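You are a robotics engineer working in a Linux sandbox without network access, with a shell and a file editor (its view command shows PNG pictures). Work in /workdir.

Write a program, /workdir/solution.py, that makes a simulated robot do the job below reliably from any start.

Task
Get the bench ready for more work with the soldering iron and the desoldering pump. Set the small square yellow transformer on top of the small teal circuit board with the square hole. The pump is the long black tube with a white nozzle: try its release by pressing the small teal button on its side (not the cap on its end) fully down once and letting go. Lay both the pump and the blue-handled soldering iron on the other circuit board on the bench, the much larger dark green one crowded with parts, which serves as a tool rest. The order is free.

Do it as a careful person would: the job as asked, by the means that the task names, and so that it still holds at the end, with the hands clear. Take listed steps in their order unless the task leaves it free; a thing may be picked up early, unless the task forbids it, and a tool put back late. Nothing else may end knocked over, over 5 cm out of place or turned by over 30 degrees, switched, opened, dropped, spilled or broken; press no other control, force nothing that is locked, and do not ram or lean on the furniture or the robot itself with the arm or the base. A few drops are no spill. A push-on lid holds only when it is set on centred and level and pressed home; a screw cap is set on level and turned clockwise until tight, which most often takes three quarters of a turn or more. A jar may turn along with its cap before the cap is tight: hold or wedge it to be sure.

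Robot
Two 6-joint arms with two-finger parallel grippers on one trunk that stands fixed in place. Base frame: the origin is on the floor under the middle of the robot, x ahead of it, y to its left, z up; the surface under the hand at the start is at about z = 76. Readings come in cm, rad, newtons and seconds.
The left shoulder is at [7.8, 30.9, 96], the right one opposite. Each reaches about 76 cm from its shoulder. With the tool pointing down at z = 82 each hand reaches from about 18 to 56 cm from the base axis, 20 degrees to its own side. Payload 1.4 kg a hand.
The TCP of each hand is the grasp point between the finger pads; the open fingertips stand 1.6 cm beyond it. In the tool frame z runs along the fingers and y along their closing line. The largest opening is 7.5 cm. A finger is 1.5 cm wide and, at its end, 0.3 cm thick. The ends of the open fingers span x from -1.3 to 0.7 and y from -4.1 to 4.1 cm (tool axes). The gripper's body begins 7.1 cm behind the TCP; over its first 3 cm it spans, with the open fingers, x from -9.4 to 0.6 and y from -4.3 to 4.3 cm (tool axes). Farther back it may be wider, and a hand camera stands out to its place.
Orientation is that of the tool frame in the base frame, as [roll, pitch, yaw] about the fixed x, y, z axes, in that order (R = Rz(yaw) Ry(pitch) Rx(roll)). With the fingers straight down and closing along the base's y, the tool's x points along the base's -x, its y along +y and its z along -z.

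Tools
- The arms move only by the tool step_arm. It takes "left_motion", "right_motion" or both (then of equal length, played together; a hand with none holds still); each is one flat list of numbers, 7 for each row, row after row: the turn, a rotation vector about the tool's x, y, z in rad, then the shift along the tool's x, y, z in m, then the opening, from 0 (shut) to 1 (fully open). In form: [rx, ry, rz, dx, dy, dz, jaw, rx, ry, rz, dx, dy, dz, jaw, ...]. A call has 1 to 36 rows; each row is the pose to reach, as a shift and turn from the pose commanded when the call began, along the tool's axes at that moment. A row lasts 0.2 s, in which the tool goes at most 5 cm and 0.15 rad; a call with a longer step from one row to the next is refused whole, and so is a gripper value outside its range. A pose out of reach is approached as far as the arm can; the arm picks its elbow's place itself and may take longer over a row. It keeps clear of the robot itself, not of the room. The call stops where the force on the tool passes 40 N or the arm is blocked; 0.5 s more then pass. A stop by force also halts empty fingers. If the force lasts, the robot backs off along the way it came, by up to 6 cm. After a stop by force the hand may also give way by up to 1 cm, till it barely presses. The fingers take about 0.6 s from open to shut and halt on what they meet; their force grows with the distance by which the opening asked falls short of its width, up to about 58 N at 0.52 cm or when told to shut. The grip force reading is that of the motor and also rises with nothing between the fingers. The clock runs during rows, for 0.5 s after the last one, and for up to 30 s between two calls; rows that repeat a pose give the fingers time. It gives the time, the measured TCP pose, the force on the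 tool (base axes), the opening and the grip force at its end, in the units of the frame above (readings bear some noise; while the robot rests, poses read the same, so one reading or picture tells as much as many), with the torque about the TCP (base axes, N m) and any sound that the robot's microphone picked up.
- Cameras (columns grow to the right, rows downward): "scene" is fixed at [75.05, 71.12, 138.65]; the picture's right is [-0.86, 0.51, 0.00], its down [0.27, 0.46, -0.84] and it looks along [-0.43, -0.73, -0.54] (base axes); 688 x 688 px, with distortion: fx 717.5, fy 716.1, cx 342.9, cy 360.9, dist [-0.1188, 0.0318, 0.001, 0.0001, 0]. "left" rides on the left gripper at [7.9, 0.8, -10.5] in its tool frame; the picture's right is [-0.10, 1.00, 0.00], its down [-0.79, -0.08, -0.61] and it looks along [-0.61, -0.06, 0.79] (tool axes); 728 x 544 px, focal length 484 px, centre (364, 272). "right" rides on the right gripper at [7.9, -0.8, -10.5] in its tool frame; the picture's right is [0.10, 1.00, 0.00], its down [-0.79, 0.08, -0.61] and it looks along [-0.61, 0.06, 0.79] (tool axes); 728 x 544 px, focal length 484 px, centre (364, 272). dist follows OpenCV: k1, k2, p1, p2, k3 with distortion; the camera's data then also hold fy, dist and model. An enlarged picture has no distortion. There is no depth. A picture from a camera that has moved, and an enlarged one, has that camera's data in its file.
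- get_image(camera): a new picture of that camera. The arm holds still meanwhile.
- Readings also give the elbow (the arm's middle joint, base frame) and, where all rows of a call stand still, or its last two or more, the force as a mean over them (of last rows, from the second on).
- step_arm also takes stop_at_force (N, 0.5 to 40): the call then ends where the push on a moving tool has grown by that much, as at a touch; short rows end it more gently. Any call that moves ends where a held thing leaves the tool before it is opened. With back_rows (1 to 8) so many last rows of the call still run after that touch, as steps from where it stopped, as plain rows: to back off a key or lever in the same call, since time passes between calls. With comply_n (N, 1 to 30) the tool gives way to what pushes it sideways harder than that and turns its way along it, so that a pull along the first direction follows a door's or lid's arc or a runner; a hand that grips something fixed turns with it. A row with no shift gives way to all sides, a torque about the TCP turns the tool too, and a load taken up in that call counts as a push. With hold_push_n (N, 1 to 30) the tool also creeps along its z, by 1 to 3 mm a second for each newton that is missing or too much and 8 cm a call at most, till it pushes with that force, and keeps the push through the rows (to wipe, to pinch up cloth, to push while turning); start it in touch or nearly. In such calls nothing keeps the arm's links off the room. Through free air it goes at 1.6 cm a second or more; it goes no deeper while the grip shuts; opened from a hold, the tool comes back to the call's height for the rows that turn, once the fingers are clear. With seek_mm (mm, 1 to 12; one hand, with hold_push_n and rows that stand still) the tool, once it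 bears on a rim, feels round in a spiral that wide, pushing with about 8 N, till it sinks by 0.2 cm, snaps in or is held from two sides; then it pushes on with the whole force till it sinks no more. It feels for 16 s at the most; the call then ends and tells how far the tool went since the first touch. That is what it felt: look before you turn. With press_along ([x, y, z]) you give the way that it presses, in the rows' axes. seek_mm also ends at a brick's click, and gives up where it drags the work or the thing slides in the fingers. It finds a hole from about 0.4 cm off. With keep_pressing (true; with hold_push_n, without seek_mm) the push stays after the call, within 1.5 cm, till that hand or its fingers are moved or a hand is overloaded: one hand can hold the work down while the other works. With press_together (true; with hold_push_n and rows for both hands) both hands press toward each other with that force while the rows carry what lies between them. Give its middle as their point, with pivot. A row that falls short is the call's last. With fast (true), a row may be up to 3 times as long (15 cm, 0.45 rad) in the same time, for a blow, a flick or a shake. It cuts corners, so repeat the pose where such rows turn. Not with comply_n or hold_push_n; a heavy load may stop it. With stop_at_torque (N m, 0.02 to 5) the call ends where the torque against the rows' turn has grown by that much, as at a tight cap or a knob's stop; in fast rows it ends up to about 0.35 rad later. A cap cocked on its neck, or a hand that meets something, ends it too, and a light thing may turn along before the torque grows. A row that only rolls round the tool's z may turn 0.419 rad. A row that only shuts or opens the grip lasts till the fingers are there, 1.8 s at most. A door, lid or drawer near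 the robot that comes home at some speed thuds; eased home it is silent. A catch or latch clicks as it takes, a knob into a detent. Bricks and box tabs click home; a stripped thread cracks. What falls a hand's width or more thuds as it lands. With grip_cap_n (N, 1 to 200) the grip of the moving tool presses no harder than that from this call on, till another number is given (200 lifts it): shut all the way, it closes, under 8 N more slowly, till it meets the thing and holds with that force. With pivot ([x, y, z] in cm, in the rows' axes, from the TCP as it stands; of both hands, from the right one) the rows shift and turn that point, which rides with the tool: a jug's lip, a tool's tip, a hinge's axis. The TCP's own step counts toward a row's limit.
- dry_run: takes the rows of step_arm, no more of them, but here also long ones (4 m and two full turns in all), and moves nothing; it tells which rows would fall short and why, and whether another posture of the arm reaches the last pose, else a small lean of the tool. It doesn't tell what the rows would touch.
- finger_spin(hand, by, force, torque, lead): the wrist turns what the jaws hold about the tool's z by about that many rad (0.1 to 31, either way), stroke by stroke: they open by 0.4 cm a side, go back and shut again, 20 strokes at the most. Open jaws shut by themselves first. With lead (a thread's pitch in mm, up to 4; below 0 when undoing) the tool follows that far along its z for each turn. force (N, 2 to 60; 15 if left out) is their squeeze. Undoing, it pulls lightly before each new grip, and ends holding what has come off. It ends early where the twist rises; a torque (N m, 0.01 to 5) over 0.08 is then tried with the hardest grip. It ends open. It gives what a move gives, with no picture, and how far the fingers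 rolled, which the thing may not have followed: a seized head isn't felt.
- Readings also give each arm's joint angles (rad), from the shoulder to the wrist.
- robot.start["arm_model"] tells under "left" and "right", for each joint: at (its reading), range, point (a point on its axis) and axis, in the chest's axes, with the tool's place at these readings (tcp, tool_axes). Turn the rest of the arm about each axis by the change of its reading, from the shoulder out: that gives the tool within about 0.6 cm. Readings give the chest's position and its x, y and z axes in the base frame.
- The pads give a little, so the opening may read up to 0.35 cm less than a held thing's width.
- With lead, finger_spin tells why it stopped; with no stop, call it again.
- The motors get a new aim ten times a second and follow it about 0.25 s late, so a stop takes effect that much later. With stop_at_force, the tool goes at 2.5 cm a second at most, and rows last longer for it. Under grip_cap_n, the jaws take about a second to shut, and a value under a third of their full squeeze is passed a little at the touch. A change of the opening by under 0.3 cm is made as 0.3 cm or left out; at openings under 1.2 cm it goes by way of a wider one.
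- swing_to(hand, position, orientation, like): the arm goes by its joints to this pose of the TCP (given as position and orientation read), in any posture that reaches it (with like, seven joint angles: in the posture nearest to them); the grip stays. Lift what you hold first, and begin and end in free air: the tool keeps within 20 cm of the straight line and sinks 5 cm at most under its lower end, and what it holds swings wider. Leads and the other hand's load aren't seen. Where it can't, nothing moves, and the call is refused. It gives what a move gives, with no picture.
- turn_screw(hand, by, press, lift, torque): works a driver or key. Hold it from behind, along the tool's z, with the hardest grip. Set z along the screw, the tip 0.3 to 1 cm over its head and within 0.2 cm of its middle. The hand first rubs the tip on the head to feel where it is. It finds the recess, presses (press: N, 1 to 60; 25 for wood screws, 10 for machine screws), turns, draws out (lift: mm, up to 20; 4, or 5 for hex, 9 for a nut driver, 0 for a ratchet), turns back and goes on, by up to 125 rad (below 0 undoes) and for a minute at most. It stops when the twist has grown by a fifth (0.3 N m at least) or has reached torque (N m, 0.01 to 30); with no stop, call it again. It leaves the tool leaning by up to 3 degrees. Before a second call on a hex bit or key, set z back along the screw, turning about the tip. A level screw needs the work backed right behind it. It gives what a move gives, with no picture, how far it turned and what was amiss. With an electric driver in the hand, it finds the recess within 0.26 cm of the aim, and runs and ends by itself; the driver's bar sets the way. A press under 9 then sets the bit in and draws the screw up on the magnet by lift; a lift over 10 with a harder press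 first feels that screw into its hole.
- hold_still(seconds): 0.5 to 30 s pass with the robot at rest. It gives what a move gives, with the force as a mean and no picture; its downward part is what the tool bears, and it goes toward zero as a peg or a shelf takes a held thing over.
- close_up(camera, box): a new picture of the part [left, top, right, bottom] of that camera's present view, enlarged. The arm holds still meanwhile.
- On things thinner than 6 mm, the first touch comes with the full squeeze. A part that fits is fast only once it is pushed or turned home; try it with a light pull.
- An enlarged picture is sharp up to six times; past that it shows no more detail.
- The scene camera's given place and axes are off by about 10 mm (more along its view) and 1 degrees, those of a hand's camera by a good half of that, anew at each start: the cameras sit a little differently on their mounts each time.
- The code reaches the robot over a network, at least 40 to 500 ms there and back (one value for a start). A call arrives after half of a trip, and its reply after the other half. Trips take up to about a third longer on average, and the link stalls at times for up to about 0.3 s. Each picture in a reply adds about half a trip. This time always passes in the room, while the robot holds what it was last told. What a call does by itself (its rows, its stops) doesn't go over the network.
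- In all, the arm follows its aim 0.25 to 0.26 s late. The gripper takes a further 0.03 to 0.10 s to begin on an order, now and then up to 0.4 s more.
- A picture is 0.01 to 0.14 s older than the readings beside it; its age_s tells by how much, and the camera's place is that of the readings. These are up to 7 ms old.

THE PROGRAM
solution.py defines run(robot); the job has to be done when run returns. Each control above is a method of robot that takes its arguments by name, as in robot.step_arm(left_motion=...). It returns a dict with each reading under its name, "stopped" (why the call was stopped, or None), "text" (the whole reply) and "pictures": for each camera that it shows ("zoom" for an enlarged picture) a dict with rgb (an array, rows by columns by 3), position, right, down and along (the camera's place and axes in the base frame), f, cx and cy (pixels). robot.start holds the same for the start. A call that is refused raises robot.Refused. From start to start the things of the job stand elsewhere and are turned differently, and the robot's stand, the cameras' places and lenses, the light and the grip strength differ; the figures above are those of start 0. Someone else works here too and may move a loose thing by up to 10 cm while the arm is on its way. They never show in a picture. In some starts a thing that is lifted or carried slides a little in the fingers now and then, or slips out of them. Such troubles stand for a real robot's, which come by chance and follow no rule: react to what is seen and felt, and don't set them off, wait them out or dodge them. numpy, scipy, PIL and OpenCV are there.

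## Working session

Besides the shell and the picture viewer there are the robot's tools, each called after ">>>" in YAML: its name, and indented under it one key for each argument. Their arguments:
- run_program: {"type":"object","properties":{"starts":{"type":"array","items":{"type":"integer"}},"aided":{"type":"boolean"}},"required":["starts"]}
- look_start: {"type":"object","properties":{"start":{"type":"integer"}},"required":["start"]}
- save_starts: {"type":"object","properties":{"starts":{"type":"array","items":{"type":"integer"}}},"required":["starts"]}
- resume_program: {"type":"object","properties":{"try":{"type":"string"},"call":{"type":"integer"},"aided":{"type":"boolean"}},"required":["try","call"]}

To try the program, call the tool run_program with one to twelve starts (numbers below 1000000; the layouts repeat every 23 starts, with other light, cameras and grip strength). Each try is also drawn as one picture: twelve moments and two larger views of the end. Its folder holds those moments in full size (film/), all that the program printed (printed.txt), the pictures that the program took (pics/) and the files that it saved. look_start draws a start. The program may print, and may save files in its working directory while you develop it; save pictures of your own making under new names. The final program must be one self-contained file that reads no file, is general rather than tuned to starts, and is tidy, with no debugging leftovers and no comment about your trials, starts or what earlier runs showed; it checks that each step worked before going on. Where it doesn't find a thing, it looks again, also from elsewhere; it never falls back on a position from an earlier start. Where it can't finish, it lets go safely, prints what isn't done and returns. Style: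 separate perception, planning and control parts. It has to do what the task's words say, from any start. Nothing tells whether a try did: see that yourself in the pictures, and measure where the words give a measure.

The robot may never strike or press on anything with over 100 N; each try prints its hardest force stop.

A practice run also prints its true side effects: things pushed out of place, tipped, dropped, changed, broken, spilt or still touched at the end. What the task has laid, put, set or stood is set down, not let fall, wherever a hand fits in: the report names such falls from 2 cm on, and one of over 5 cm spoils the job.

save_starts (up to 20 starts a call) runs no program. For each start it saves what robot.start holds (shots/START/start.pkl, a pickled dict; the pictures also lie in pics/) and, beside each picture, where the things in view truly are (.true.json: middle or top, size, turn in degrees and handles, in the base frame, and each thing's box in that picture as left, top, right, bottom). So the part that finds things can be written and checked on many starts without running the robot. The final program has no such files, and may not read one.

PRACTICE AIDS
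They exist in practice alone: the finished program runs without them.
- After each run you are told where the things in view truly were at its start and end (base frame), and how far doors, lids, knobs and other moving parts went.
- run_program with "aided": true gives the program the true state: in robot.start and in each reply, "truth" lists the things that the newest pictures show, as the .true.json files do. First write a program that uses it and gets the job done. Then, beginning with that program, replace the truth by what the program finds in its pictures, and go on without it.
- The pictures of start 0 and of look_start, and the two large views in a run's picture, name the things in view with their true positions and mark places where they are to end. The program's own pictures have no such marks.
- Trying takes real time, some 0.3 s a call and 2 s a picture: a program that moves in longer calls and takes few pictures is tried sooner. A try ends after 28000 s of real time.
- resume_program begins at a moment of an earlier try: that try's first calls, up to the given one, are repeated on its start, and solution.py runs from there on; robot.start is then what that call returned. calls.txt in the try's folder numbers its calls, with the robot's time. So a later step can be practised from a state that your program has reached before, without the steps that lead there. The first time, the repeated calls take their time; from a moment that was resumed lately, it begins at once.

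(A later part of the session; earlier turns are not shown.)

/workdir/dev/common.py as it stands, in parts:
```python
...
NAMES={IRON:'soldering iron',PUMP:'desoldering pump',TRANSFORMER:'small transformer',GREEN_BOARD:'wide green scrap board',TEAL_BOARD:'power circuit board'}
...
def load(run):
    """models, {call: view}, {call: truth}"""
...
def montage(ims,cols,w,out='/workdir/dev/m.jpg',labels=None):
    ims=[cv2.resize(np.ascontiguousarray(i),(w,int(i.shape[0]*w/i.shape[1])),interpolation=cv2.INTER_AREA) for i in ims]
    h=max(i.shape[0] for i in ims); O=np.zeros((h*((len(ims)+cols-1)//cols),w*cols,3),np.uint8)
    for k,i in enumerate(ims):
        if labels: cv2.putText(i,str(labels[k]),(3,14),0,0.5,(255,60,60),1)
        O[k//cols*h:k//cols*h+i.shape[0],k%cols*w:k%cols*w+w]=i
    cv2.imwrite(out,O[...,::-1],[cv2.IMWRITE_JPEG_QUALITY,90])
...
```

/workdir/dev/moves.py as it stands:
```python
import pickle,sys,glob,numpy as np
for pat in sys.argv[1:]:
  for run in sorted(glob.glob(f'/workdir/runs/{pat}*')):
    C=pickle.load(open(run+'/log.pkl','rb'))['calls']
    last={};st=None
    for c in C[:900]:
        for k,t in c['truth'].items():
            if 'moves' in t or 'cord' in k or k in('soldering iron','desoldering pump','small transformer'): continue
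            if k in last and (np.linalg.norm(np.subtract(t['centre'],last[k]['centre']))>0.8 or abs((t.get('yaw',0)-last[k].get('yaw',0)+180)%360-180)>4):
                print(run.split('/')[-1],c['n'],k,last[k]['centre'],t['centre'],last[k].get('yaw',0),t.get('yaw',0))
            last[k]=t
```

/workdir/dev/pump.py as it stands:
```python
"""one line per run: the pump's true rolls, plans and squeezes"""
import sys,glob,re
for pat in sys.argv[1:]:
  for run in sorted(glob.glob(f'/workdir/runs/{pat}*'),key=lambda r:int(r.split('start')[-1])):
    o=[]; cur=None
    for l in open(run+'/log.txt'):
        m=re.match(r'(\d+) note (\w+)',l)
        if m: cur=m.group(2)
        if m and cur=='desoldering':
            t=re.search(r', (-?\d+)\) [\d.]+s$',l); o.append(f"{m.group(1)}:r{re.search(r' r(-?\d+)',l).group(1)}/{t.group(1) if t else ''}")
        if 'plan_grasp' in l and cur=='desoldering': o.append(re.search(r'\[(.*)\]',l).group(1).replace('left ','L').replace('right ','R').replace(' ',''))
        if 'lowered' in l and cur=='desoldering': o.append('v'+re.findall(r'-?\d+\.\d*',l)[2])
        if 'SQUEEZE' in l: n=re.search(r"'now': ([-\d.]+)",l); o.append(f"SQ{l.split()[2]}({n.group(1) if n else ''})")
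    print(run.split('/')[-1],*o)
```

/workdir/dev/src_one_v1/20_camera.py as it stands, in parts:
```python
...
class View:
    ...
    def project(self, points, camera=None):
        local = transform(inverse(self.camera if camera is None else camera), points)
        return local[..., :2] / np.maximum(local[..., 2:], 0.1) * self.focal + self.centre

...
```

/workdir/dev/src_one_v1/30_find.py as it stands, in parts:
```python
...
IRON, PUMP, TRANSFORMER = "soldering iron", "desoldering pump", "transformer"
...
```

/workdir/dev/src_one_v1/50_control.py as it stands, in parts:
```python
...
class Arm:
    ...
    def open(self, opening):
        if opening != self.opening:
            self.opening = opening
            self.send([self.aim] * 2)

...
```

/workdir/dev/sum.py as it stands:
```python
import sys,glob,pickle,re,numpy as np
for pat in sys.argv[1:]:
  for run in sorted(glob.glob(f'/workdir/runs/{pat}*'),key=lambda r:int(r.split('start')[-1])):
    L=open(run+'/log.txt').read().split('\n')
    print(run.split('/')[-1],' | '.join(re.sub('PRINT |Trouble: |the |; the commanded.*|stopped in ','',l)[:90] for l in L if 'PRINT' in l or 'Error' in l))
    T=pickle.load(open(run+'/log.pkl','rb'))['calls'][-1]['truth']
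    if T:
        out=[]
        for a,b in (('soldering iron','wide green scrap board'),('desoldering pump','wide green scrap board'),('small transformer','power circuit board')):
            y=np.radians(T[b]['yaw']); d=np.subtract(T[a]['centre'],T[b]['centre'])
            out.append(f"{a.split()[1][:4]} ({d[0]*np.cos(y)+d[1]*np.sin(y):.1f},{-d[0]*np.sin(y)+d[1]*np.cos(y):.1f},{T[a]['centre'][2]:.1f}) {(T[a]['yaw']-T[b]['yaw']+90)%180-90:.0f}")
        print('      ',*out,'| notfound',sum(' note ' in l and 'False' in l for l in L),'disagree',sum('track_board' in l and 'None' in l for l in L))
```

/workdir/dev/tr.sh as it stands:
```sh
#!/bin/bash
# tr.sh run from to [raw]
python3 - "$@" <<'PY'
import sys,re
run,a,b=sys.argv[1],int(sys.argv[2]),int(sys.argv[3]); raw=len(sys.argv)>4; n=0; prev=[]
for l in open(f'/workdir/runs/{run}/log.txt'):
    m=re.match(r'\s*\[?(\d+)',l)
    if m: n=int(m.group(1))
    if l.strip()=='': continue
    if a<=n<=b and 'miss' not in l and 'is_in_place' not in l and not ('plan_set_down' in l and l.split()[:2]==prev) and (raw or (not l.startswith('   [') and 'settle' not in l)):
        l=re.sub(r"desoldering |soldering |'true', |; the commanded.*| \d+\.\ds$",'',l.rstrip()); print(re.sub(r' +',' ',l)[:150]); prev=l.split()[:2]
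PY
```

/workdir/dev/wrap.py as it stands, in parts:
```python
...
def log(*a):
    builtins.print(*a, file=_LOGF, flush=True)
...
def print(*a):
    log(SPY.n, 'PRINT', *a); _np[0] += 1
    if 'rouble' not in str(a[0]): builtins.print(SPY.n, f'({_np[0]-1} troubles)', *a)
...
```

>>> run_program:
  starts: [23,25,26,27,28,29,30,32,34,39,44,47]
  aided: true

```text
start 23: the program did not end by itself; ended at 149 s after 72 calls; force stops 0; side effects: iron is still touched; picture: runs/014_start23/film.png
truly, at the start (base frame, cm): small transformer middle [38.5, 20.9, 76.6], turned 172.0 degrees; power circuit board middle [33.4, -4.3, 76.9], turned 88.0 degrees; pump release button middle [43.1, 6.1, 78.1], slid to -0.0 (shut 0.0, open 0.2); desoldering pump middle [43.8, 3.2, 77.1], turned -89.0 degrees; wide green scrap board middle [42.1, -36.6, 76.8], turned -95.0 degrees; soldering iron middle [54.3, -11.9, 77.1], turned 2.0 degrees; pump plunger middle [43.6, 10.9, 77.1], slid to -0.0 (shut 0.0, open 4.0); iron temperature wheel middle [48.3, -12.1, 77.6], turned to 25.0 degrees (shut -125.0, open 125.0); soldering iron cord middle [61.0, -1.2, 76.8]; white solvent dish middle [64.0, -39.0, 77.7], turned -90.0 degrees; large screwdriver middle [76.0, 23.5, 77.1], turned -15.0 degrees
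truly, at the end (base frame, cm): small transformer middle [38.5, 20.9, 76.6], turned 172.0 degrees; power circuit board middle [33.4, -4.3, 76.9], turned 88.0 degrees; pump release button middle [47.4, 6.0, 76.5], slid to -0.0 (shut 0.0, open 0.2); desoldering pump middle [46.4, 3.1, 77.1], turned -89.0 degrees; wide green scrap board middle [42.1, -36.6, 76.8], turned -95.0 degrees; soldering iron middle [44.2, -36.8, 81.2], turned -96.0 degrees; iron temperature wheel middle [44.7, -30.8, 81.7], turned to 25.0 degrees (shut -125.0, open 125.0); white solvent dish middle [64.0, -39.0, 77.7], turned -90.0 degrees; steel parts dish middle [72.0, -28.0, 77.0], turned -90.0 degrees; alcohol bottle middle [80.0, -39.5, 81.8], turned -90.0 degrees; blue bottle cap middle [80.0, -39.5, 87.1], turned -90.0 degrees; soldering iron cord middle [63.4, -6.0, 77.4]; pump plunger middle [46.3, 10.8, 77.1], slid to -0.0 (shut 0.0, open 4.0); spliced stiff wire middle [82.2, -29.4, 76.3], turned -82.0 degrees
truly, parts that move: pump release button slides from 0 (shut) to 2 (open) mm: -0 at the start, -0 to -0 on the way, -0 at the end; pump plunger slides from 0 (shut) to 40 (open) mm: -0 at the start, -0 to -0 on the way, -0 at the end; iron temperature wheel turns from -125 (shut) to 125 (open) degrees: 25 at the start, 25 to 25 on the way, 25 at the end; nipper handle turns from 0 (shut) to 30 (open) degrees: 29.8 at the start, 29.8 to 29.8 on the way, 29.8 at the end

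start 25: the program ran to its end; ended at 804 s after 324 calls; force stops 0; side effects: none; picture: runs/014_start25/film.png
truly, at the start (base frame, cm): small transformer middle [37.6, 10.4, 76.6], turned 169.0 degrees; power circuit board middle [27.1, 12.5, 76.9], turned -94.0 degrees; pump release button middle [45.6, 21.1, 78.1], slid to -0.0 (shut 0.0, open 0.2); desoldering pump middle [45.8, 18.2, 77.1], turned -98.0 degrees; wide green scrap board middle [44.5, -15.6, 76.8], turned -94.0 degrees; soldering iron middle [57.3, 0.5, 77.1], turned -173.0 degrees; pump plunger middle [46.8, 25.8, 77.1], slid to -0.0 (shut 0.0, open 4.0); large screwdriver middle [71.0, 33.5, 77.1], turned -15.0 degrees; iron temperature wheel middle [63.3, 1.0, 77.6], turned to 25.0 degrees (shut -125.0, open 125.0); white solvent dish middle [59.0, -29.0, 77.7], turned -90.0 degrees; soldering iron cord middle [69.2, 15.5, 76.7]; steel parts dish middle [67.0, -18.0, 77.0], turned -90.0 degrees; nipper handle middle [71.5, 34.0, 77.8], turned to 29.8 degrees (shut 0.0, open 30.0); wire nippers middle [70.8, 38.7, 76.7], turned 5.0 degrees; small screwdriver middle [73.3, 29.2, 76.7], turned -18.0 degrees
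truly, at the end (base frame, cm): small transformer middle [25.6, 11.5, 78.3], turned 131.0 degrees; power circuit board middle [27.1, 12.5, 76.9], turned -94.0 degrees; pump release button middle [34.5, -11.5, 77.7], slid to -0.0 (shut 0.0, open 0.2); desoldering pump middle [35.2, -14.6, 78.1], turned -96.0 degrees; wide green scrap board middle [38.3, -15.1, 76.8], turned -94.0 degrees; soldering iron middle [40.4, -15.7, 78.3], turned -96.0 degrees; iron temperature wheel middle [41.0, -9.6, 78.5], turned to 25.0 degrees (shut -125.0, open 125.0); pump plunger middle [36.0, -6.9, 78.8], slid to -0.0 (shut 0.0, open 4.0); white solvent dish middle [59.0, -29.0, 77.7], turned -90.0 degrees; large screwdriver middle [71.0, 33.5, 77.1], turned -15.0 degrees
truly, parts that move: pump release button slides from 0 (shut) to 2 (open) mm: -0 at the start, -0 to 2 on the way, -0 at the end; pump plunger slides from 0 (shut) to 40 (open) mm: -0 at the start, -0 to -0 on the way, -0 at the end; iron temperature wheel turns from -125 (shut) to 125 (open) degrees: 25 at the start, 25 to 25 on the way, 25 at the end; nipper handle turns from 0 (shut) to 30 (open) degrees: 29.8 at the start, 29.8 to 29.8 on the way, 29.8 at the end; bench outlet switch turns from -12 (shut) to 12 (open) degrees: -12 at the start, -12 to -12 on the way, -12 at the end
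324 (0 troubles) The job is done.

start 26: the program ran to its end; ended at 876 s after 358 calls; force stops 0; side effects: none; picture: runs/014_start26/film.png
truly, at the start (base frame, cm): small transformer middle [35.7, 24.5, 76.6], turned 8.0 degrees; power circuit board middle [33.3, -3.3, 76.9], turned 88.0 degrees; pump release button middle [40.0, 14.6, 78.1], slid to -0.0 (shut 0.0, open 0.2); desoldering pump middle [37.3, 13.3, 77.1], turned -166.0 degrees; wide green scrap board middle [43.8, -26.9, 76.8], turned 32.0 degrees; soldering iron middle [60.6, -7.9, 77.1], turned -2.0 degrees; pump plunger middle [44.8, 15.2, 77.1], slid to -0.0 (shut 0.0, open 4.0); iron temperature wheel middle [54.5, -7.5, 77.6], turned to 25.0 degrees (shut -125.0, open 125.0); soldering iron cord middle [63.0, 4.0, 76.8]; large screwdriver middle [76.0, 28.5, 77.1], turned -15.0 degrees; white solvent dish middle [64.0, -34.0, 77.7], turned -90.0 degrees
truly, at the end (base frame, cm): small transformer middle [34.7, -2.1, 78.3], turned -46.0 degrees; power circuit board middle [33.3, -3.3, 76.9], turned 88.0 degrees; desoldering pump middle [42.1, -24.9, 78.2], turned -144.0 degrees; wide green scrap board middle [43.8, -26.8, 76.8], turned 32.0 degrees; soldering iron middle [46.7, -29.2, 77.7], turned 24.0 degrees; iron temperature wheel middle [41.1, -31.2, 78.8], turned to 25.0 degrees (shut -125.0, open 125.0); pump plunger middle [48.4, -20.4, 78.6], slid to -0.0 (shut 0.0, open 4.0); soldering iron cord middle [57.2, -15.4, 77.2]; white solvent dish middle [64.0, -34.0, 77.7], turned -90.0 degrees
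truly, parts that move: pump release button slides from 0 (shut) to 2 (open) mm: -0 at the start, -0 to 2 on the way, -0 at the end; pump plunger slides from 0 (shut) to 40 (open) mm: -0 at the start, -0 to -0 on the way, -0 at the end; iron temperature wheel turns from -125 (shut) to 125 (open) degrees: 25 at the start, 25 to 25 on the way, 25 at the end; nipper handle turns from 0 (shut) to 30 (open) degrees: 29.8 at the start, 29.8 to 29.8 on the way, 29.8 at the end; bench outlet switch turns from -12 (shut) to 12 (open) degrees: -12 at the start, -12 to -12 on the way, -12 at the end
358 (0 troubles) The job is done.

start 27: the program ran to its end; ended at 863 s after 359 calls; force stops 0; side effects: none; picture: runs/014_start27/film.png
truly, at the start (base frame, cm): small transformer middle [44.9, 11.6, 76.6], turned 78.0 degrees; power circuit board middle [36.8, -2.7, 76.9], turned -163.0 degrees; pump release button middle [52.7, 15.1, 78.1], slid to -0.0 (shut 0.0, open 0.2); desoldering pump middle [53.3, 12.2, 77.1], turned -90.0 degrees; wide green scrap board middle [43.1, -25.2, 76.8], turned 46.0 degrees; soldering iron middle [65.5, -7.7, 77.1], turned 173.0 degrees; pump plunger middle [53.3, 19.9, 77.1], slid to -0.0 (shut 0.0, open 4.0); large screwdriver middle [81.0, 28.5, 77.1], turned -15.0 degrees
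truly, at the end (base frame, cm): small transformer middle [35.5, -2.2, 78.3], turned 139.0 degrees; power circuit board middle [36.8, -2.7, 76.9], turned -163.0 degrees; pump release button middle [44.7, -21.8, 77.9], slid to -0.0 (shut 0.0, open 0.2); desoldering pump middle [42.0, -23.4, 78.1], turned -131.0 degrees; wide green scrap board middle [43.1, -25.1, 76.8], turned 46.0 degrees; soldering iron middle [45.0, -27.6, 78.1], turned -136.0 degrees; iron temperature wheel middle [49.4, -23.5, 78.2], turned to 25.0 degrees (shut -125.0, open 125.0); pump plunger middle [47.0, -17.5, 79.0], slid to -0.0 (shut 0.0, open 4.0)
truly, parts that move: pump release button slides from 0 (shut) to 2 (open) mm: -0 at the start, -0 to 2 on the way, -0 at the end; pump plunger slides from 0 (shut) to 40 (open) mm: -0 at the start, -0 to -0 on the way, -0 at the end; iron temperature wheel turns from -125 (shut) to 125 (open) degrees: 25 at the start, 25 to 25 on the way, 25 at the end; nipper handle turns from 0 (shut) to 30 (open) degrees: 29.8 at the start, 29.8 to 29.8 on the way, 29.8 at the end; bench outlet switch turns from -12 (shut) to 12 (open) degrees: -12 at the start, -12 to -12 on the way, -12 at the end
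359 (0 troubles) The job is done.

start 28: the program ran to its end; ended at 798 s after 315 calls; force stops 0; side effects: none; picture: runs/014_start28/film.png
truly, at the start (base frame, cm): small transformer middle [36.4, 15.4, 76.6], turned -148.0 degrees; power circuit board middle [31.0, 4.3, 76.9], turned -102.0 degrees; pump release button middle [46.3, 21.3, 77.9], slid to -0.0 (shut 0.0, open 0.2); desoldering pump middle [47.1, 18.4, 77.1], turned -91.0 degrees; wide green scrap board middle [40.0, -26.2, 76.8], turned 89.0 degrees; soldering iron middle [52.0, -7.4, 77.1], turned 3.0 degrees; iron temperature wheel middle [46.0, -7.9, 77.7], turned to 25.0 degrees (shut -125.0, open 125.0); pump plunger middle [47.1, 26.1, 77.1], slid to -0.0 (shut 0.0, open 4.0); soldering iron cord middle [60.7, 7.6, 76.9]; large screwdriver middle [76.0, 28.5, 77.1], turned -15.0 degrees; white solvent dish middle [64.0, -34.0, 77.7], turned -90.0 degrees
truly, at the end (base frame, cm): small transformer middle [29.5, 3.6, 78.3], turned 124.0 degrees; power circuit board middle [31.0, 4.3, 76.9], turned -102.0 degrees; pump release button middle [38.4, -23.9, 77.7], slid to -0.0 (shut 0.0, open 0.2); desoldering pump middle [37.4, -26.8, 78.3], turned -91.0 degrees; wide green scrap board middle [40.0, -26.2, 76.8], turned 89.0 degrees; soldering iron middle [42.4, -26.5, 78.4], turned -91.0 degrees; pump plunger middle [37.6, -19.1, 78.5], slid to -0.0 (shut 0.0, open 4.0); iron temperature wheel middle [42.3, -20.5, 78.6], turned to 25.0 degrees (shut -125.0, open 125.0); white solvent dish middle [64.0, -34.0, 77.7], turned -90.0 degrees; large screwdriver middle [76.0, 28.5, 77.1], turned -15.0 degrees
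truly, parts that move: pump release button slides from 0 (shut) to 2 (open) mm: -0 at the start, -0 to 2 on the way, -0 at the end; iron temperature wheel turns from -125 (shut) to 125 (open) degrees: 25 at the start, 25 to 25 on the way, 25 at the end; pump plunger slides from 0 (shut) to 40 (open) mm: -0 at the start, -0 to -0 on the way, -0 at the end; nipper handle turns from 0 (shut) to 30 (open) degrees: 29.8 at the start, 29.8 to 29.8 on the way, 29.8 at the end; bench outlet switch turns from -12 (shut) to 12 (open) degrees: -12 at the start, -12 to -12 on the way, -12 at the end; tweezer leaf turns from 0 (shut) to 3 (open) degrees: 3.2 at the start, 3.2 to 3.2 on the way, 3.2 at the end
315 (0 troubles) The job is done.

start 29: the simulator could not run this start; take another

start 30: the program ran to its end; ended at 1966 s after 818 calls; force stops 0; side effects: transformer tipped; small transformer was let fall 3 cm into its place; picture: runs/014_start30/film.png
truly, at the start (base frame, cm): small transformer middle [43.2, 30.2, 76.6], turned -20.0 degrees; power circuit board middle [35.8, 7.6, 76.9], turned -102.0 degrees; pump release button middle [46.7, 20.3, 78.1], slid to -0.0 (shut 0.0, open 0.2); desoldering pump middle [44.0, 19.0, 77.1], turned -166.0 degrees; wide green scrap board middle [44.4, -25.6, 76.8], turned -169.0 degrees; soldering iron middle [57.4, 1.7, 77.1], turned 0.0 degrees; pump plunger middle [51.5, 20.9, 77.1], slid to -0.0 (shut 0.0, open 4.0); iron temperature wheel middle [51.3, 1.5, 77.8], turned to 25.0 degrees (shut -125.0, open 125.0); soldering iron cord middle [66.1, 14.9, 76.9]; white solvent dish middle [69.0, -29.0, 77.7], turned -90.0 degrees
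truly, at the end (base frame, cm): small transformer middle [36.7, 14.5, 77.4], turned 0.0 degrees; power circuit board middle [35.7, 7.3, 76.9], turned -101.0 degrees; pump release button middle [46.5, -23.4, 77.7], slid to -0.0 (shut 0.0, open 0.2); desoldering pump middle [43.5, -22.7, 78.0], turned -172.0 degrees; wide green scrap board middle [45.2, -25.6, 76.8], turned -170.0 degrees; soldering iron middle [46.6, -27.9, 77.9], turned 8.0 degrees; iron temperature wheel middle [40.7, -28.7, 79.1], turned to 25.0 degrees (shut -125.0, open 125.0); pump plunger middle [51.1, -21.6, 78.6], slid to -0.0 (shut 0.0, open 4.0)
truly, parts that move: pump release button slides from 0 (shut) to 2 (open) mm: -0 at the start, -0 to 2 on the way, -0 at the end; pump plunger slides from 0 (shut) to 40 (open) mm: -0 at the start, -0 to -0 on the way, -0 at the end; iron temperature wheel turns from -125 (shut) to 125 (open) degrees: 25 at the start, 25 to 25 on the way, 25 at the end; nipper handle turns from 0 (shut) to 30 (open) degrees: 29.8 at the start, 29.8 to 29.8 on the way, 29.8 at the end
818 (14 troubles) Not done: the transformer is not on the teal board

start 32: the program ran to its end; ended at 928 s after 417 calls; force stops 0; side effects: none; picture: runs/014_start32/film.png
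truly, at the start (base frame, cm): small transformer middle [30.6, 20.5, 76.6], turned 169.0 degrees; power circuit board middle [33.5, 10.1, 76.9], turned -180.0 degrees; pump release button middle [47.1, 28.5, 78.1], slid to -0.0 (shut 0.0, open 0.2); desoldering pump middle [48.2, 25.7, 77.1], turned -79.0 degrees; wide green scrap board middle [37.5, -24.0, 76.8], turned 2.0 degrees; soldering iron middle [47.7, -4.6, 77.1], turned 143.0 degrees; pump plunger middle [46.8, 33.3, 77.1], slid to -0.0 (shut 0.0, open 4.0); iron temperature wheel middle [52.4, -8.4, 77.6], turned to 25.0 degrees (shut -125.0, open 125.0); large screwdriver middle [76.0, 33.5, 77.1], turned -15.0 degrees; white solvent dish middle [64.0, -29.0, 77.7], turned -90.0 degrees; soldering iron cord middle [69.3, 7.0, 76.7]; steel parts dish middle [72.0, -18.0, 77.0], turned -90.0 degrees
truly, at the end (base frame, cm): small transformer middle [32.3, 11.3, 78.3], turned 150.0 degrees; power circuit board middle [33.5, 10.1, 76.9], turned 180.0 degrees; desoldering pump middle [37.8, -27.0, 77.9], turned -176.0 degrees; wide green scrap board middle [37.5, -24.0, 76.8], turned 2.0 degrees; soldering iron middle [40.5, -19.4, 78.0], turned 172.0 degrees; pump plunger middle [45.4, -26.5, 77.0], slid to -0.0 (shut 0.0, open 4.0); iron temperature wheel middle [46.5, -20.5, 78.1], turned to 25.0 degrees (shut -125.0, open 125.0); white solvent dish middle [64.0, -29.0, 77.7], turned -90.0 degrees; large screwdriver middle [76.0, 33.5, 77.1], turned -15.0 degrees
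truly, parts that move: pump release button slides from 0 (shut) to 2 (open) mm: -0 at the start, -0 to 2 on the way, -0 at the end; pump plunger slides from 0 (shut) to 40 (open) mm: -0 at the start, -0 to -0 on the way, -0 at the end; iron temperature wheel turns from -125 (shut) to 125 (open) degrees: 25 at the start, 25 to 25 on the way, 25 at the end; nipper handle turns from 0 (shut) to 30 (open) degrees: 29.8 at the start, 29.8 to 29.8 on the way, 29.8 at the end
417 (3 troubles) The job is done.

start 34: the simulator could not run this start; take another

start 39: the program ran to its end; ended at 686 s after 316 calls; force stops 0; side effects: none; picture: runs/014_start39/film.png
truly, at the start (base frame, cm): small transformer middle [36.1, 11.2, 76.6], turned 127.0 degrees; power circuit board middle [32.8, -3.3, 76.9], turned 163.0 degrees; pump release button middle [47.2, 15.1, 77.9], slid to -0.0 (shut 0.0, open 0.2); desoldering pump middle [48.0, 12.2, 77.1], turned -90.0 degrees; wide green scrap board middle [41.7, -22.8, 76.8], turned -172.0 degrees; soldering iron middle [52.4, -3.3, 77.2], turned 0.0 degrees; iron temperature wheel middle [46.4, -3.5, 77.9], turned to 25.0 degrees (shut -125.0, open 125.0); pump plunger middle [48.0, 19.9, 77.1], slid to -0.0 (shut 0.0, open 4.0); soldering iron cord middle [61.9, 11.1, 76.7]; white solvent dish middle [64.0, -34.0, 77.7], turned -90.0 degrees
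truly, at the end (base frame, cm): small transformer middle [31.1, -1.7, 78.3], turned 45.0 degrees; power circuit board middle [32.6, -3.3, 76.9], turned 165.0 degrees; pump release button middle [39.7, -27.3, 78.7], slid to -0.0 (shut 0.0, open 0.2); desoldering pump middle [42.1, -25.5, 78.1], turned 16.0 degrees; wide green scrap board middle [42.1, -22.9, 76.8], turned -172.0 degrees; soldering iron middle [41.7, -18.8, 78.2], turned 9.0 degrees; pump plunger middle [34.7, -27.6, 78.9], slid to -0.0 (shut 0.0, open 4.0); iron temperature wheel middle [35.8, -20.1, 78.1], turned to 25.0 degrees (shut -125.0, open 125.0); white solvent dish middle [64.0, -34.0, 77.7], turned -90.0 degrees
truly, parts that move: pump release button slides from 0 (shut) to 2 (open) mm: -0 at the start, -0 to 2 on the way, -0 at the end; iron temperature wheel turns from -125 (shut) to 125 (open) degrees: 25 at the start, 25 to 25 on the way, 25 at the end; pump plunger slides from 0 (shut) to 40 (open) mm: -0 at the start, -0 to -0 on the way, -0 at the end; nipper handle turns from 0 (shut) to 30 (open) degrees: 29.8 at the start, 29.8 to 29.8 on the way, 29.8 at the end; bench outlet switch turns from -12 (shut) to 12 (open) degrees: -12 at the start, -12 to -12 on the way, -12 at the end
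316 (0 troubles) The job is done.

start 44: the program ran to its end; ended at 766 s after 321 calls; force stops 0; side effects: none; picture: runs/014_start44/film.png
truly, at the start (base frame, cm): small transformer middle [28.0, 27.3, 76.6], turned -111.0 degrees; power circuit board middle [33.1, 9.1, 76.9], turned -108.0 degrees; pump release button middle [44.7, 17.4, 77.9], slid to -0.0 (shut 0.0, open 0.2); desoldering pump middle [46.8, 15.2, 77.1], turned -63.0 degrees; wide green scrap board middle [40.6, -15.0, 76.8], turned 30.0 degrees; soldering iron middle [52.4, 1.7, 77.1], turned 0.0 degrees; pump plunger middle [43.3, 22.1, 77.1], slid to -0.0 (shut 0.0, open 4.0); iron temperature wheel middle [46.3, 1.5, 77.7], turned to 25.0 degrees (shut -125.0, open 125.0); soldering iron cord middle [60.2, 15.8, 76.7]; large screwdriver middle [76.0, 33.5, 77.1], turned -15.0 degrees
truly, at the end (base frame, cm): small transformer middle [31.7, 8.0, 78.3], turned 146.0 degrees; power circuit board middle [33.1, 9.1, 76.9], turned -108.0 degrees; pump release button middle [37.4, -15.5, 77.4], slid to -0.0 (shut 0.0, open 0.2); desoldering pump middle [39.2, -13.0, 78.1], turned 34.0 degrees; wide green scrap board middle [40.6, -15.0, 76.8], turned 30.0 degrees; soldering iron middle [42.7, -17.3, 77.8], turned 31.0 degrees; iron temperature wheel middle [37.7, -20.5, 78.8], turned to 25.0 degrees (shut -125.0, open 125.0); pump plunger middle [32.8, -17.3, 77.3], slid to -0.0 (shut 0.0, open 4.0); white solvent dish middle [64.0, -29.0, 77.7], turned -90.0 degrees
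truly, parts that move: pump release button slides from 0 (shut) to 2 (open) mm: -0 at the start, -0 to 2 on the way, -0 at the end; pump plunger slides from 0 (shut) to 40 (open) mm: -0 at the start, -0 to -0 on the way, -0 at the end; iron temperature wheel turns from -125 (shut) to 125 (open) degrees: 25 at the start, 25 to 25 on the way, 25 at the end; nipper handle turns from 0 (shut) to 30 (open) degrees: 29.8 at the start, 29.8 to 29.8 on the way, 29.8 at the end
321 (0 troubles) The job is done.

start 47: the simulator could not run this start; take another
```

```bash
cd /workdir/dev; ls -d ../runs/014*; ls ../runs/014_start23 | grep -v '^v'; cat ../runs/014_start23/printed.txt | tail -5; tail -5 ../runs/014_start23/calls.txt | cut -c1-200; tail -4 ../runs/014_start23/log.txt | cut -c1-160; free -m; df -h /workdir /tmp | tail -2
```

```text
../runs/014_start23
../runs/014_start25
../runs/014_start26
../runs/014_start27
../runs/014_start28
../runs/014_start29
../runs/014_start30
../runs/014_start32
../runs/014_start34
../runs/014_start39
../runs/014_start44
../runs/014_start47
calls.txt
film
film.png
log.txt
pics
printed.txt
solution.py
68 140.4 s step_arm
69 142.4 s step_arm
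70 144.4 s step_arm
71 148.7 s step_arm
72 148.8 s get_image
70 plan_set_down  [-0.20 (45.13,-36.45,78.22|y84 e-15 r180)]    0.1s
   [71] t149 r rows18 jaw0.0  [ 44.38 -36.51  81.99] F [ 4.8 -1.1 -1.9] w 1.74 34.0   
   [ miss [-0.21  0.05 -0.26] lead [-0.36 -0.84  0.19  0.22  0.12  0.34]
   [72] picture right
               total        used        free      shared  buff/cache   available
Mem:            3984         320        3716          13         143        3664
Swap:              0           0           0
/dev/vda        252G  4.9G   77G   7% /
/dev/vda        252G  4.9G   77G   7% /
```

```bash
cd /workdir/dev; for s in 25 26 27 28 30 32 39 44; do ./py sum.py 014_start$s | cut -c1-700; ./py pump.py 014_start$s; ./py moves.py 014_start$s; tail -1 ../runs/014_start$s/log.txt; done
```

```text
014_start25 324 The job is done.
       iron (0.5,2.1,78.3) -2 pump (-0.3,-3.1,78.1) -2 tran (1.1,-1.4,78.3) 45 | notfound 0 disagree 0
014_start25 39:r30/30 45:r30/30 117:r30/30 0.78LG(1.0,0,5,-15) v-0.04 v-0.77 157:r57/61 0.58LG(-2.9,0,10,-15) v0.08 SQ2.29(0.2) 191:r121/119 0.65LG(1.0,0,15,0) v-0.18 v-1.22 233:r72/120 310:r76/120
014_start25 32 wide green scrap board [44.5, -15.6, 76.8] [38.3, -15.1, 76.8] -94.0 -94.0
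cpu 148.869264517
014_start26 358 The job is done.
       iron (1.2,-3.6,77.7) -8 pump (-0.4,2.5,78.2) 4 tran (1.2,-1.4,78.3) 46 | notfound 0 disagree 0
014_start26 39:r26/30 45:r32/30 108:r30/30 0.04RG(1.0,180,5,20) v0.05 v-0.68 148:r46/49 1.61LG(1.0,0,30,-15) v-0.4 v-0.76 190:r72/89 0.98LG(-2.9,0,10,-10) v0.06 SQ2.3(0.2) 224:r104/121 0.48RG(1.0,180,20,0) v-0.16 v-0.84 265:r83/101 340:r68/101
cpu 141.34374394
014_start27 359 The job is done.
       iron (-0.5,-3.1,78.1) -2 pump (0.5,2.0,78.1) 3 tran (1.1,-0.9,78.3) -58 | notfound 0 disagree 0
014_start27 39:r32/29 45:r30/29 108:r30/29 3.35LG(1.0,0,25,-5) v-0.17 v-0.72 149:r1/-1 3.99LG(1.0,0,35,-5) v-0.18 v-0.64 189:r-81/-91 1.00LG(-2.9,0,10,5) v-0.12 SQ2.3(0.2) 222:r-109/-117 1.96RG(2.5,180,35,-5) v-0.04 v-0.75 266:r-115/-120 341:r-114/-120
014_start27 72 steel parts dish [77.0, -23.0, 77.0] [72.8, -21.9, 77.0] -90.0 -36.0
cpu 153.390445463
014_start28 315 The job is done.
       iron (-0.3,-2.4,78.4) 0 pump (-0.6,2.6,78.3) 0 tran (1.0,-1.3,78.3) 46 | notfound 0 disagree 0
014_start28 39:r47/45 45:r45/45 108:r-5/-7 0.45LG(1.0,0,0,20) v-0.16 v-0.52 149:r-64/-61 0.46LG(-2.9,0,0,15) v0.09 SQ2.3(0.2) 182:r-114/-119 1.26RG(2.5,180,25,-5) v-0.32 v-0.78 225:r-112/-123 301:r-112/-123
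cpu 140.329500969
014_start30 136 fingers did not get button down | 254 left arm stopped: row 14 (left hand): held thing left tool | 292 left arm stopped: row 7 (left hand): held thing left tool | 514 transformer is not to be found | 730 transformer is not to be found | 736 transformer is not to be found | 743 transformer is not to be found | 750 transformer is not to be found | 757 transformer is not to be found | 764 transformer is not to be found | 771 transformer is not to be found | 778 transformer is not to be found | 785 transformer is not to be found | 792 transformer is not to be found | 818 Not done: transformer is not on teal board
       iron (-1.0,2.5,77.9) -2 pump (1.2,-3.2,78.0) -2 tran (-7.3,-0.4,77.4) -79 | notfound 16 disagree 0
014_start30 39:r24/30 45:r27/30 111:r-116/-121 117:r-117/-121 0.35LG(-2.9,180,5,15) v-0.09 SQ1.95(-0.0) 155:r-114/-119 0.58LG(-2.9,180,0,10) v-0.13 SQ2.28(0.2) 188:r-115/-121 1.38RG(1.0,180,30,5) v0.02 v-0.77 228:r-102/-113 817:r-103/-113
cpu 204.198424275
014_start32 72 right arm stopped: row 14 (right hand): held thing left tool | 228 desoldering pump is no longer where it was seen | 260 right arm stopped: row 10 (right hand): held thing left tool | 417 The job is done.
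       iron (3.2,4.5,78.0) -10 pump (0.2,-3.0,77.9) 2 tran (1.2,-1.2,78.3) -30 | notfound 0 disagree 0
014_start32 39:r27/29 45:r30/29 109:r31/29 0.80LG(1.0,0,10,-15) v-0.16 v-0.63 150:r54/59 1.45LG(1.0,0,30,-15) v-0.05 v-0.61 191:r75/89 0.91LG(-2.9,0,0,-5) v-0.12 SQ2.3(0.2) 224:r95/121 0.48RG(1.0,180,20,0) 228:r106/121 242:r97/121 0.96RG(1.0,180,25,-5) v0.13 278:r106/121 285:r95/121 0.00RG(1.0,180,0,0) v-0.11 v-0.71 326:r121/116 403:r133/116
cpu 156.649357883
014_start39 316 The job is done.
       iron (-0.2,-4.1,78.2) 1 pump (0.4,2.6,78.1) 8 tran (1.9,-1.2,78.3) 60 | notfound 0 disagree 0
014_start39 39:r48/45 45:r44/45 59:r42/45 1.34LG(1.0,0,25,-15) v-0.14 v-1.09 100:r62/72 0.32LG(-2.9,0,0,-15) v-0.17 SQ2.28(0.2) 138:r82/78 0.95RG(1.0,0,25,5) v-0.5 v-0.92 180:r63/73 291:r98/73
cpu 149.777773948
014_start44 321 The job is done.
       iron (0.7,-3.0,77.8) 1 pump (-0.2,2.4,78.1) 4 tran (1.5,-1.0,78.3) 74 | notfound 0 disagree 0
014_start44 39:r52/49 45:r47/49 59:r47/49 0.57LG(1.0,0,15,-20) v-0.18 v-0.9 104:r102/121 0.80LG(-2.9,0,0,5) v0.1 SQ2.26(0.2) 138:r108/119 0.72LG(1.0,0,10,0) v-0.18 v-1. 179:r116/107 295:r117/109
cpu 147.112593137
```

```bash
cd /workdir/runs; for s in 23 29 34 47; do echo == $s; ls -la --time-style=full-iso 014_start$s | grep -v ' v[0-9]' | tail -n +2 | cut -c24-; ls -la --time-style=full-iso 014_start$s | grep ' v[0-9]' | tail -1| cut -c24-; tail -2 014_start$s/log.txt 2>/dev/null | cut -c1-150; done; for s in 25 26 27 28 30 32 39 44; do echo $s $(stat -c %y 014_start$s/v005.jpg 014_start$s/v004.jpg 014_start$s/log.pkl 2>/dev/null| cut -c12-19); done
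```

```text
== 23
nt    4096 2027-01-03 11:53:20.421178083 +0000 .
nt    4096 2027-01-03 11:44:14.341202607 +0000 ..
nt    1407 1970-01-01 00:00:00.000000000 +0000 calls.txt
nt    4096 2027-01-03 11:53:19.829178110 +0000 film
nt 1115621 1970-01-01 00:00:00.000000000 +0000 film.png
nt    8036 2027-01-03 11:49:35.349188191 +0000 log.txt
nt    4096 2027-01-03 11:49:35.285753623 +0000 pics
nt       0 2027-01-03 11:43:37.229204274 +0000 printed.txt
nt   83247 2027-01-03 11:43:36.908712309 +0000 solution.py
nt  252499 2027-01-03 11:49:35.365188190 +0000 v072.jpg
   [ miss [-0.21  0.05 -0.26] lead [-0.36 -0.84  0.19  0.22  0.12  0.34]
   [72] picture right
== 29
nt   4096 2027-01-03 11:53:58.605176368 +0000 .
nt   4096 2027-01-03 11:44:14.341202607 +0000 ..
nt   4096 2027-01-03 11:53:57.629176412 +0000 .link
nt   8538 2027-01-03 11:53:58.149176389 +0000 log.txt
nt   4096 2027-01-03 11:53:57.597176413 +0000 pics
nt      0 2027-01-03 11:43:37.034367775 +0000 printed.txt
nt  83247 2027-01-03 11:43:36.685268993 +0000 solution.py
nt 209945 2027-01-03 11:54:00.997176261 +0000 v077.jpg
   [ miss [-0.37  0.04 -0.4 ] lead [-0.17 -0.98  0.16 -0.61 -0.08  0.17]
   [77] picture right
== 34
nt   4096 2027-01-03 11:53:56.773176450 +0000 .
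nt   4096 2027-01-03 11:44:14.341202607 +0000 ..
nt   4096 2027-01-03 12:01:09.603827361 +0000 .link
nt   6702 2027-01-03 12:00:40.769158307 +0000 log.txt
nt   4096 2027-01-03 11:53:56.417176466 +0000 pics
nt      0 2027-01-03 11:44:13.490854205 +0000 printed.txt
nt  83247 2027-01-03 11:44:13.128704322 +0000 solution.py
nt 167062 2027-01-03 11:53:56.833176448 +0000 v061.jpg
   [61] picture right
61 track_thing soldering iron (50.86,-8.45,77.20|y-0 e3 r0)  [0.87] ('true', [52.4, -8.3, 77.1], 0.0) 38.2s
== 47
nt   4096 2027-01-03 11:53:17.069178234 +0000 .
nt   4096 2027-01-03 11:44:14.341202607 +0000 ..
nt   4096 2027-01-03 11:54:57.077173742 +0000 .link
nt   6571 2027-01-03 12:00:41.341158282 +0000 log.txt
nt   4096 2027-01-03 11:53:17.029178235 +0000 pics
nt      0 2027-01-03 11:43:54.591366070 +0000 printed.txt
nt  83247 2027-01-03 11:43:54.248738003 +0000 solution.py
nt 193974 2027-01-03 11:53:17.073178233 +0000 v059.jpg
   [60] t158 l rows16 jaw7.5  [26.84 33.   96.13] F [ 2.7 -0.1  0.8] w 7.49 0.1   
   [ miss [0.03 0.09 0.03] lead [-0.   -0.8   0.63  0.11  0.36 -0.2 ]
25 11:44:22 12:13:14
26 11:44:00 12:14:35
27 11:43:44 12:14:04
28 11:44:02 12:13:06
30 11:44:03 12:32:07
32 11:44:20 12:15:21
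39 11:43:43 12:11:05
44 11:44:22 12:12:52
```

```bash
cd /workdir/dev; ./tr.sh 014_start30 229 330 | cut -c1-140; ./tr.sh 014_start30 117 132 raw | cut -c1-120
```

```text
235 note teal board True (35.60,6.60,76.85|y-102 e0 r0) [0.7] ([35.6, 7.4, 76.9], -101.0)
241 note transformer True (43.70,29.50,76.75|y159 e0 r0) [0.71] ([43.2, 30.2, 76.6], -20.0)
241 plan_grasp [0.30 left G(0.0,180,0,0)] 
244 track_thing transformer (43.71,29.32,76.75|y158 e0 r0) [0.73] ([43.2, 30.2, 76.6], -20.0)
247 track_thing transformer (43.73,29.32,76.75|y159 e0 r0) [0.62] ([43.2, 30.2, 76.6], -20.0)
251 plan_set_down [0.00 (33.81,6.01,79.57|y138 e0 r180)] 
254 PRINT Trouble: the left arm stopped: stopped in row 14 (left hand): the held thing left the tool
266 note teal board True (35.60,6.60,76.85|y-102 e0 r0) [0.68] ([35.6, 7.3, 76.9], -101.0)
272 note transformer True (37.50,13.61,76.76|y169 e0 r0) [0.66] ([37.2, 14.3, 77.4], -11.0)
278 note transformer True (37.56,13.60,76.76|y173 e0 r0) [0.52] ([37.2, 14.3, 77.4], -11.0)
278 plan_grasp [5.42 left G(0.0,180,0,-20)] 
278 plan_grasp [5.42 left G(0.0,180,0,-20)] 
281 track_thing transformer (37.59,13.24,76.76|y174 e0 r0) [0.56] ([37.2, 14.3, 77.4], -11.0)
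284 track_thing transformer (37.68,13.15,76.77|y173 e0 r0) [0.42] ([37.2, 14.3, 77.4], -11.0)
292 PRINT Trouble: the left arm stopped: stopped in row 7 (left hand): the held thing left the tool
304 note teal board True (35.60,6.60,76.85|y-102 e0 r0) [0.7] ([35.7, 7.3, 76.9], -101.0)
310 note transformer False (37.78,13.25,78.50|y173 e0 r0) [-0.1] ([36.7, 14.5, 77.4], 0.0)
310 note transformer False (37.78,13.25,78.50|y173 e0 r0) [-0.1] ([36.7, 14.5, 77.4], 0.0)
 [117] picture left
117 note pump True (44.74,15.22,77.20|y-167 e0 r-117) [0.94] ([44.7, 16.1, 77.1], -165.0, -121)
117 plan_grasp [0.35 left G(-2.9,180,5,15)] 
 [118] t353 l rows11 jaw7.5 [47.13 15.62 84.89] F [-1.8 1. -0.1] w 7.49 0.0
 [119] t354 l rows2 jaw7.5 [46.82 15.89 84.62] F [0.4 0.1 1.7] w 7.49 0.0
 [120] picture left
120 track_thing pump (44.86,15.29,77.20|y-166 e0 r-123) [0.77] ([44.7, 16.1, 77.1], -165.0, -121)
 [121] t357 l rows2 jaw5.0 [46.83 15.91 84.62] F [ 0.6 -0.8 1.4] w 5.02 0.0
 [122] t360 l rows10 jaw5.0 [47.26 16.66 78.88] F [ 0.1 -1. 1.5] w 5.02 0.1
122 settle None [0.77] 
 [ settled [0.09 0.08 0.18]
 [123] picture left
123 track_thing pump (44.91,15.30,77.20|y-166 e0 r-124) [0.58] ([44.7, 16.1, 77.1], -165.0, -121)
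 [124] t363 l rows2 jaw3.7 [47.21 16.66 78.79] F [-0.7 0.1 1.4] w 3.7 0.1
 [125] t365 l rows2 jaw3.7 [47.11 16.75 78.3 ] F [-4.6 1. 0.5] w 3.7 0.1
 [126] t366 l rows2 jaw3.7 [47.11 16.7 78.34] F [-1.2 0.3 -0.6] w 3.7 0.0
126 settle None [0.58] 
 [ settled [-0.09 0.04 -0.08]
 [127] t368 l rows2 jaw3.7 [47.16 16.68 78.28] F [ 5.1 -2.8 2.9] w 3.7 0.1
 [128] t369 l rows2 jaw3.7 [47.17 16.66 78.26] F [ 2.6 -2.1 4.6] w 3.7 0.0
 [129] t371 l rows2 jaw3.7 [47.17 16.65 78.24] F [ 0.1 -0.5 5.1] w 3.7 0.1
 [130] t372 l rows1 jaw3.7 [47.14 16.77 78.32] F [ 1.1 -0.1 1.7] w 3.7 0.0
130 lower True (47.10,15.66,78.25|y-167 e-4 r165) [0.58] 
130 lowered [-0.03 0.07 -0.09] True
 [131] t374 l rows2 jaw3.7 [47.23 16.51 78.88] F [-5.7 2.6 -1.9] w 3.7 0.1
 [132] t377 l rows6 jaw0.0 {'grip_cap_n': 50} [47.31 16.55 78.95] F [ 2.3 -0.7 -0.3] w 1.95 45.7
132 SQUEEZE 1.95 45.7 {'centre': [47.9, 15.9, 76.5], 'handles': [[47.9, 15.7, 76.3]], 'moves': 'slides', 'axis': [-0.23,
```

```bash
cd /workdir/dev; rm -rf ../runs/014_*/pics; mkdir -p ../cut; mv ../runs/014_start{23,29,34,47} ../cut/; cat > crop.py <<'E'
"""crop.py i|p|t size RUN:n,n ... : crops round the true thing"""
from common import *
name={'i':IRON,'p':PUMP,'t':TRANSFORMER}[sys.argv[1]]; w=int(sys.argv[2]); ims=[];lab=[]
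for a in sys.argv[3:]:
    run,ns=a.split(':'); M,V,T=load(run)
    for n in map(int,ns.split(',')):
        c=V[n].project(np.array(T[n][NAMES[name]]['centre']))
        ims.append(cv2.getRectSubPix(V[n].rgb,(w,w),tuple(c))); lab.append(f'{run[4:]} {n}')
montage(ims,5,280,labels=lab)
E
./py crop.py t 200 014_start30:237,239,241,244,247,274,276,278,281,284,306,308,310,300,302; cat > /tmp/a.py <<'E'
import pickle
C=pickle.load(open('/workdir/runs/014_start30/log.pkl','rb'))['calls']; last=None
for c in C:
    t=c['truth'].get('small transformer')
    if t and 248<c['n']<300:
        k={a:b for a,b in t.items() if a not in('box','name')}
        if k!=last: print(c['n'],k); last=k
E
./py /tmp/a.py; ./tr.sh 014_start30 249 255 raw;./tr.sh 014_start30 285 292 raw
```

```text
249 {'centre': [43.2, 30.2, 76.6], 'size': [4.5, 2.9, 1.3], 'yaw': -20.0, 'tilt': 0, 'foot_top_z': [76.0, 77.3]}
250 {'centre': [43.3, 30.3, 76.7], 'size': [4.5, 2.9, 1.3], 'yaw': -21.0, 'tilt': 0, 'foot_top_z': [76.0, 77.3]}
251 {'centre': [43.0, 30.3, 80.8], 'size': [4.5, 2.9, 1.3], 'yaw': -21.0, 'tilt': 1, 'foot_top_z': [80.1, 81.4]}
252 {'centre': [37.2, 14.3, 77.4], 'size': [4.5, 2.9, 1.3], 'yaw': -11.0, 'tilt': 35, 'foot_top_z': [76.0, 78.7]}
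286 {'centre': [37.2, 14.3, 77.4], 'size': [4.5, 2.9, 1.3], 'yaw': -11.0, 'tilt': 34, 'foot_top_z': [76.0, 78.7]}
288 {'centre': [37.2, 14.4, 77.3], 'size': [4.5, 2.9, 1.3], 'yaw': -11.0, 'tilt': 34, 'foot_top_z': [76.0, 78.7]}
289 {'centre': [37.2, 14.0, 77.5], 'size': [4.5, 2.9, 1.3], 'yaw': -8.0, 'tilt': 39, 'foot_top_z': [76.0, 79.0]}
290 {'centre': [36.7, 14.5, 77.4], 'size': [4.5, 2.9, 1.3], 'yaw': 0.0, 'tilt': 90, 'foot_top_z': [76.0, 78.9]}
 [249] t647 l rows2 jaw3.6 [43.01 30.34 77.86] F [-3. 1.2 1.4] w 3.56 0.0
249 settle None [0.62] 
 [ settled [ 0.06 0.08 -0.03]
 [250] t650 l rows6 jaw0.0 {'grip_cap_n': 20} [43.05 30.34 77.86] F [-2.6 -0.1 0.7] w 2.84 16.8
 [251] t652 l rows7 jaw0.0 [42.79 30.26 82.05] F [ 0.9 -0.3 -2.9] w 2.84 16.2
251 plan_set_down [0.00 (33.81,6.01,79.57|y138 e0 r180)] 
 [252] t657 l rows17 jaw0.0 [35.4 10.05 82.31] F [ 0.9 -0.2 -1.1] w 1.09 0.0 stopped in row 14 (left hand): the held thing left the tool
 [253] swing_to 658.2 None
 [254] swing_to 659.7 None
254 PRINT Trouble: the left arm stopped: stopped in row 14 (left hand): the held thing left the tool
 [255] t661 l rows2 jaw0.9 [35.41 10.07 82.3 ] F [-0.4 -0.1 -0.5] w 0.99 0.0
 [285] t734 l rows2 jaw3.6 [37.11 14.76 78.56] F [ 1.1 -0.4 1.8] w 3.6 0.1
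 [286] t735 l rows2 jaw3.6 [37.12 14.59 78.43] F [-4. 2.2 1.2] w 3.6 0.0
 [287] t737 l rows2 jaw3.6 [37.21 14.56 78.47] F [-3.4 2.3 1.3] w 3.6 0.2
 [288] t738 l rows2 jaw3.6 [37.42 14.48 78.46] F [-2.9 2. 2.4] w 3.6 0.1
288 settle None [0.42] 
 [ settled [ 0.03 -0. 0.07]
 [289] t741 l rows6 jaw0.0 {'grip_cap_n': 20} [37.42 14.33 78.5 ] F [-1.3 0.5 3.2] w 3.1 17.6
 [290] t745 l rows7 jaw0.0 [37.49 14.62 82.8 ] F [-0.7 0.5 0.5] w 0.0 0.0 stopped in row 7 (left hand): the held thing left the tool
 [291] swing_to 746.0 None
 [292] swing_to 747.3 None
292 PRINT Trouble: the left arm stopped: stopped in row 7 (left hand): the held thing left the tool
```

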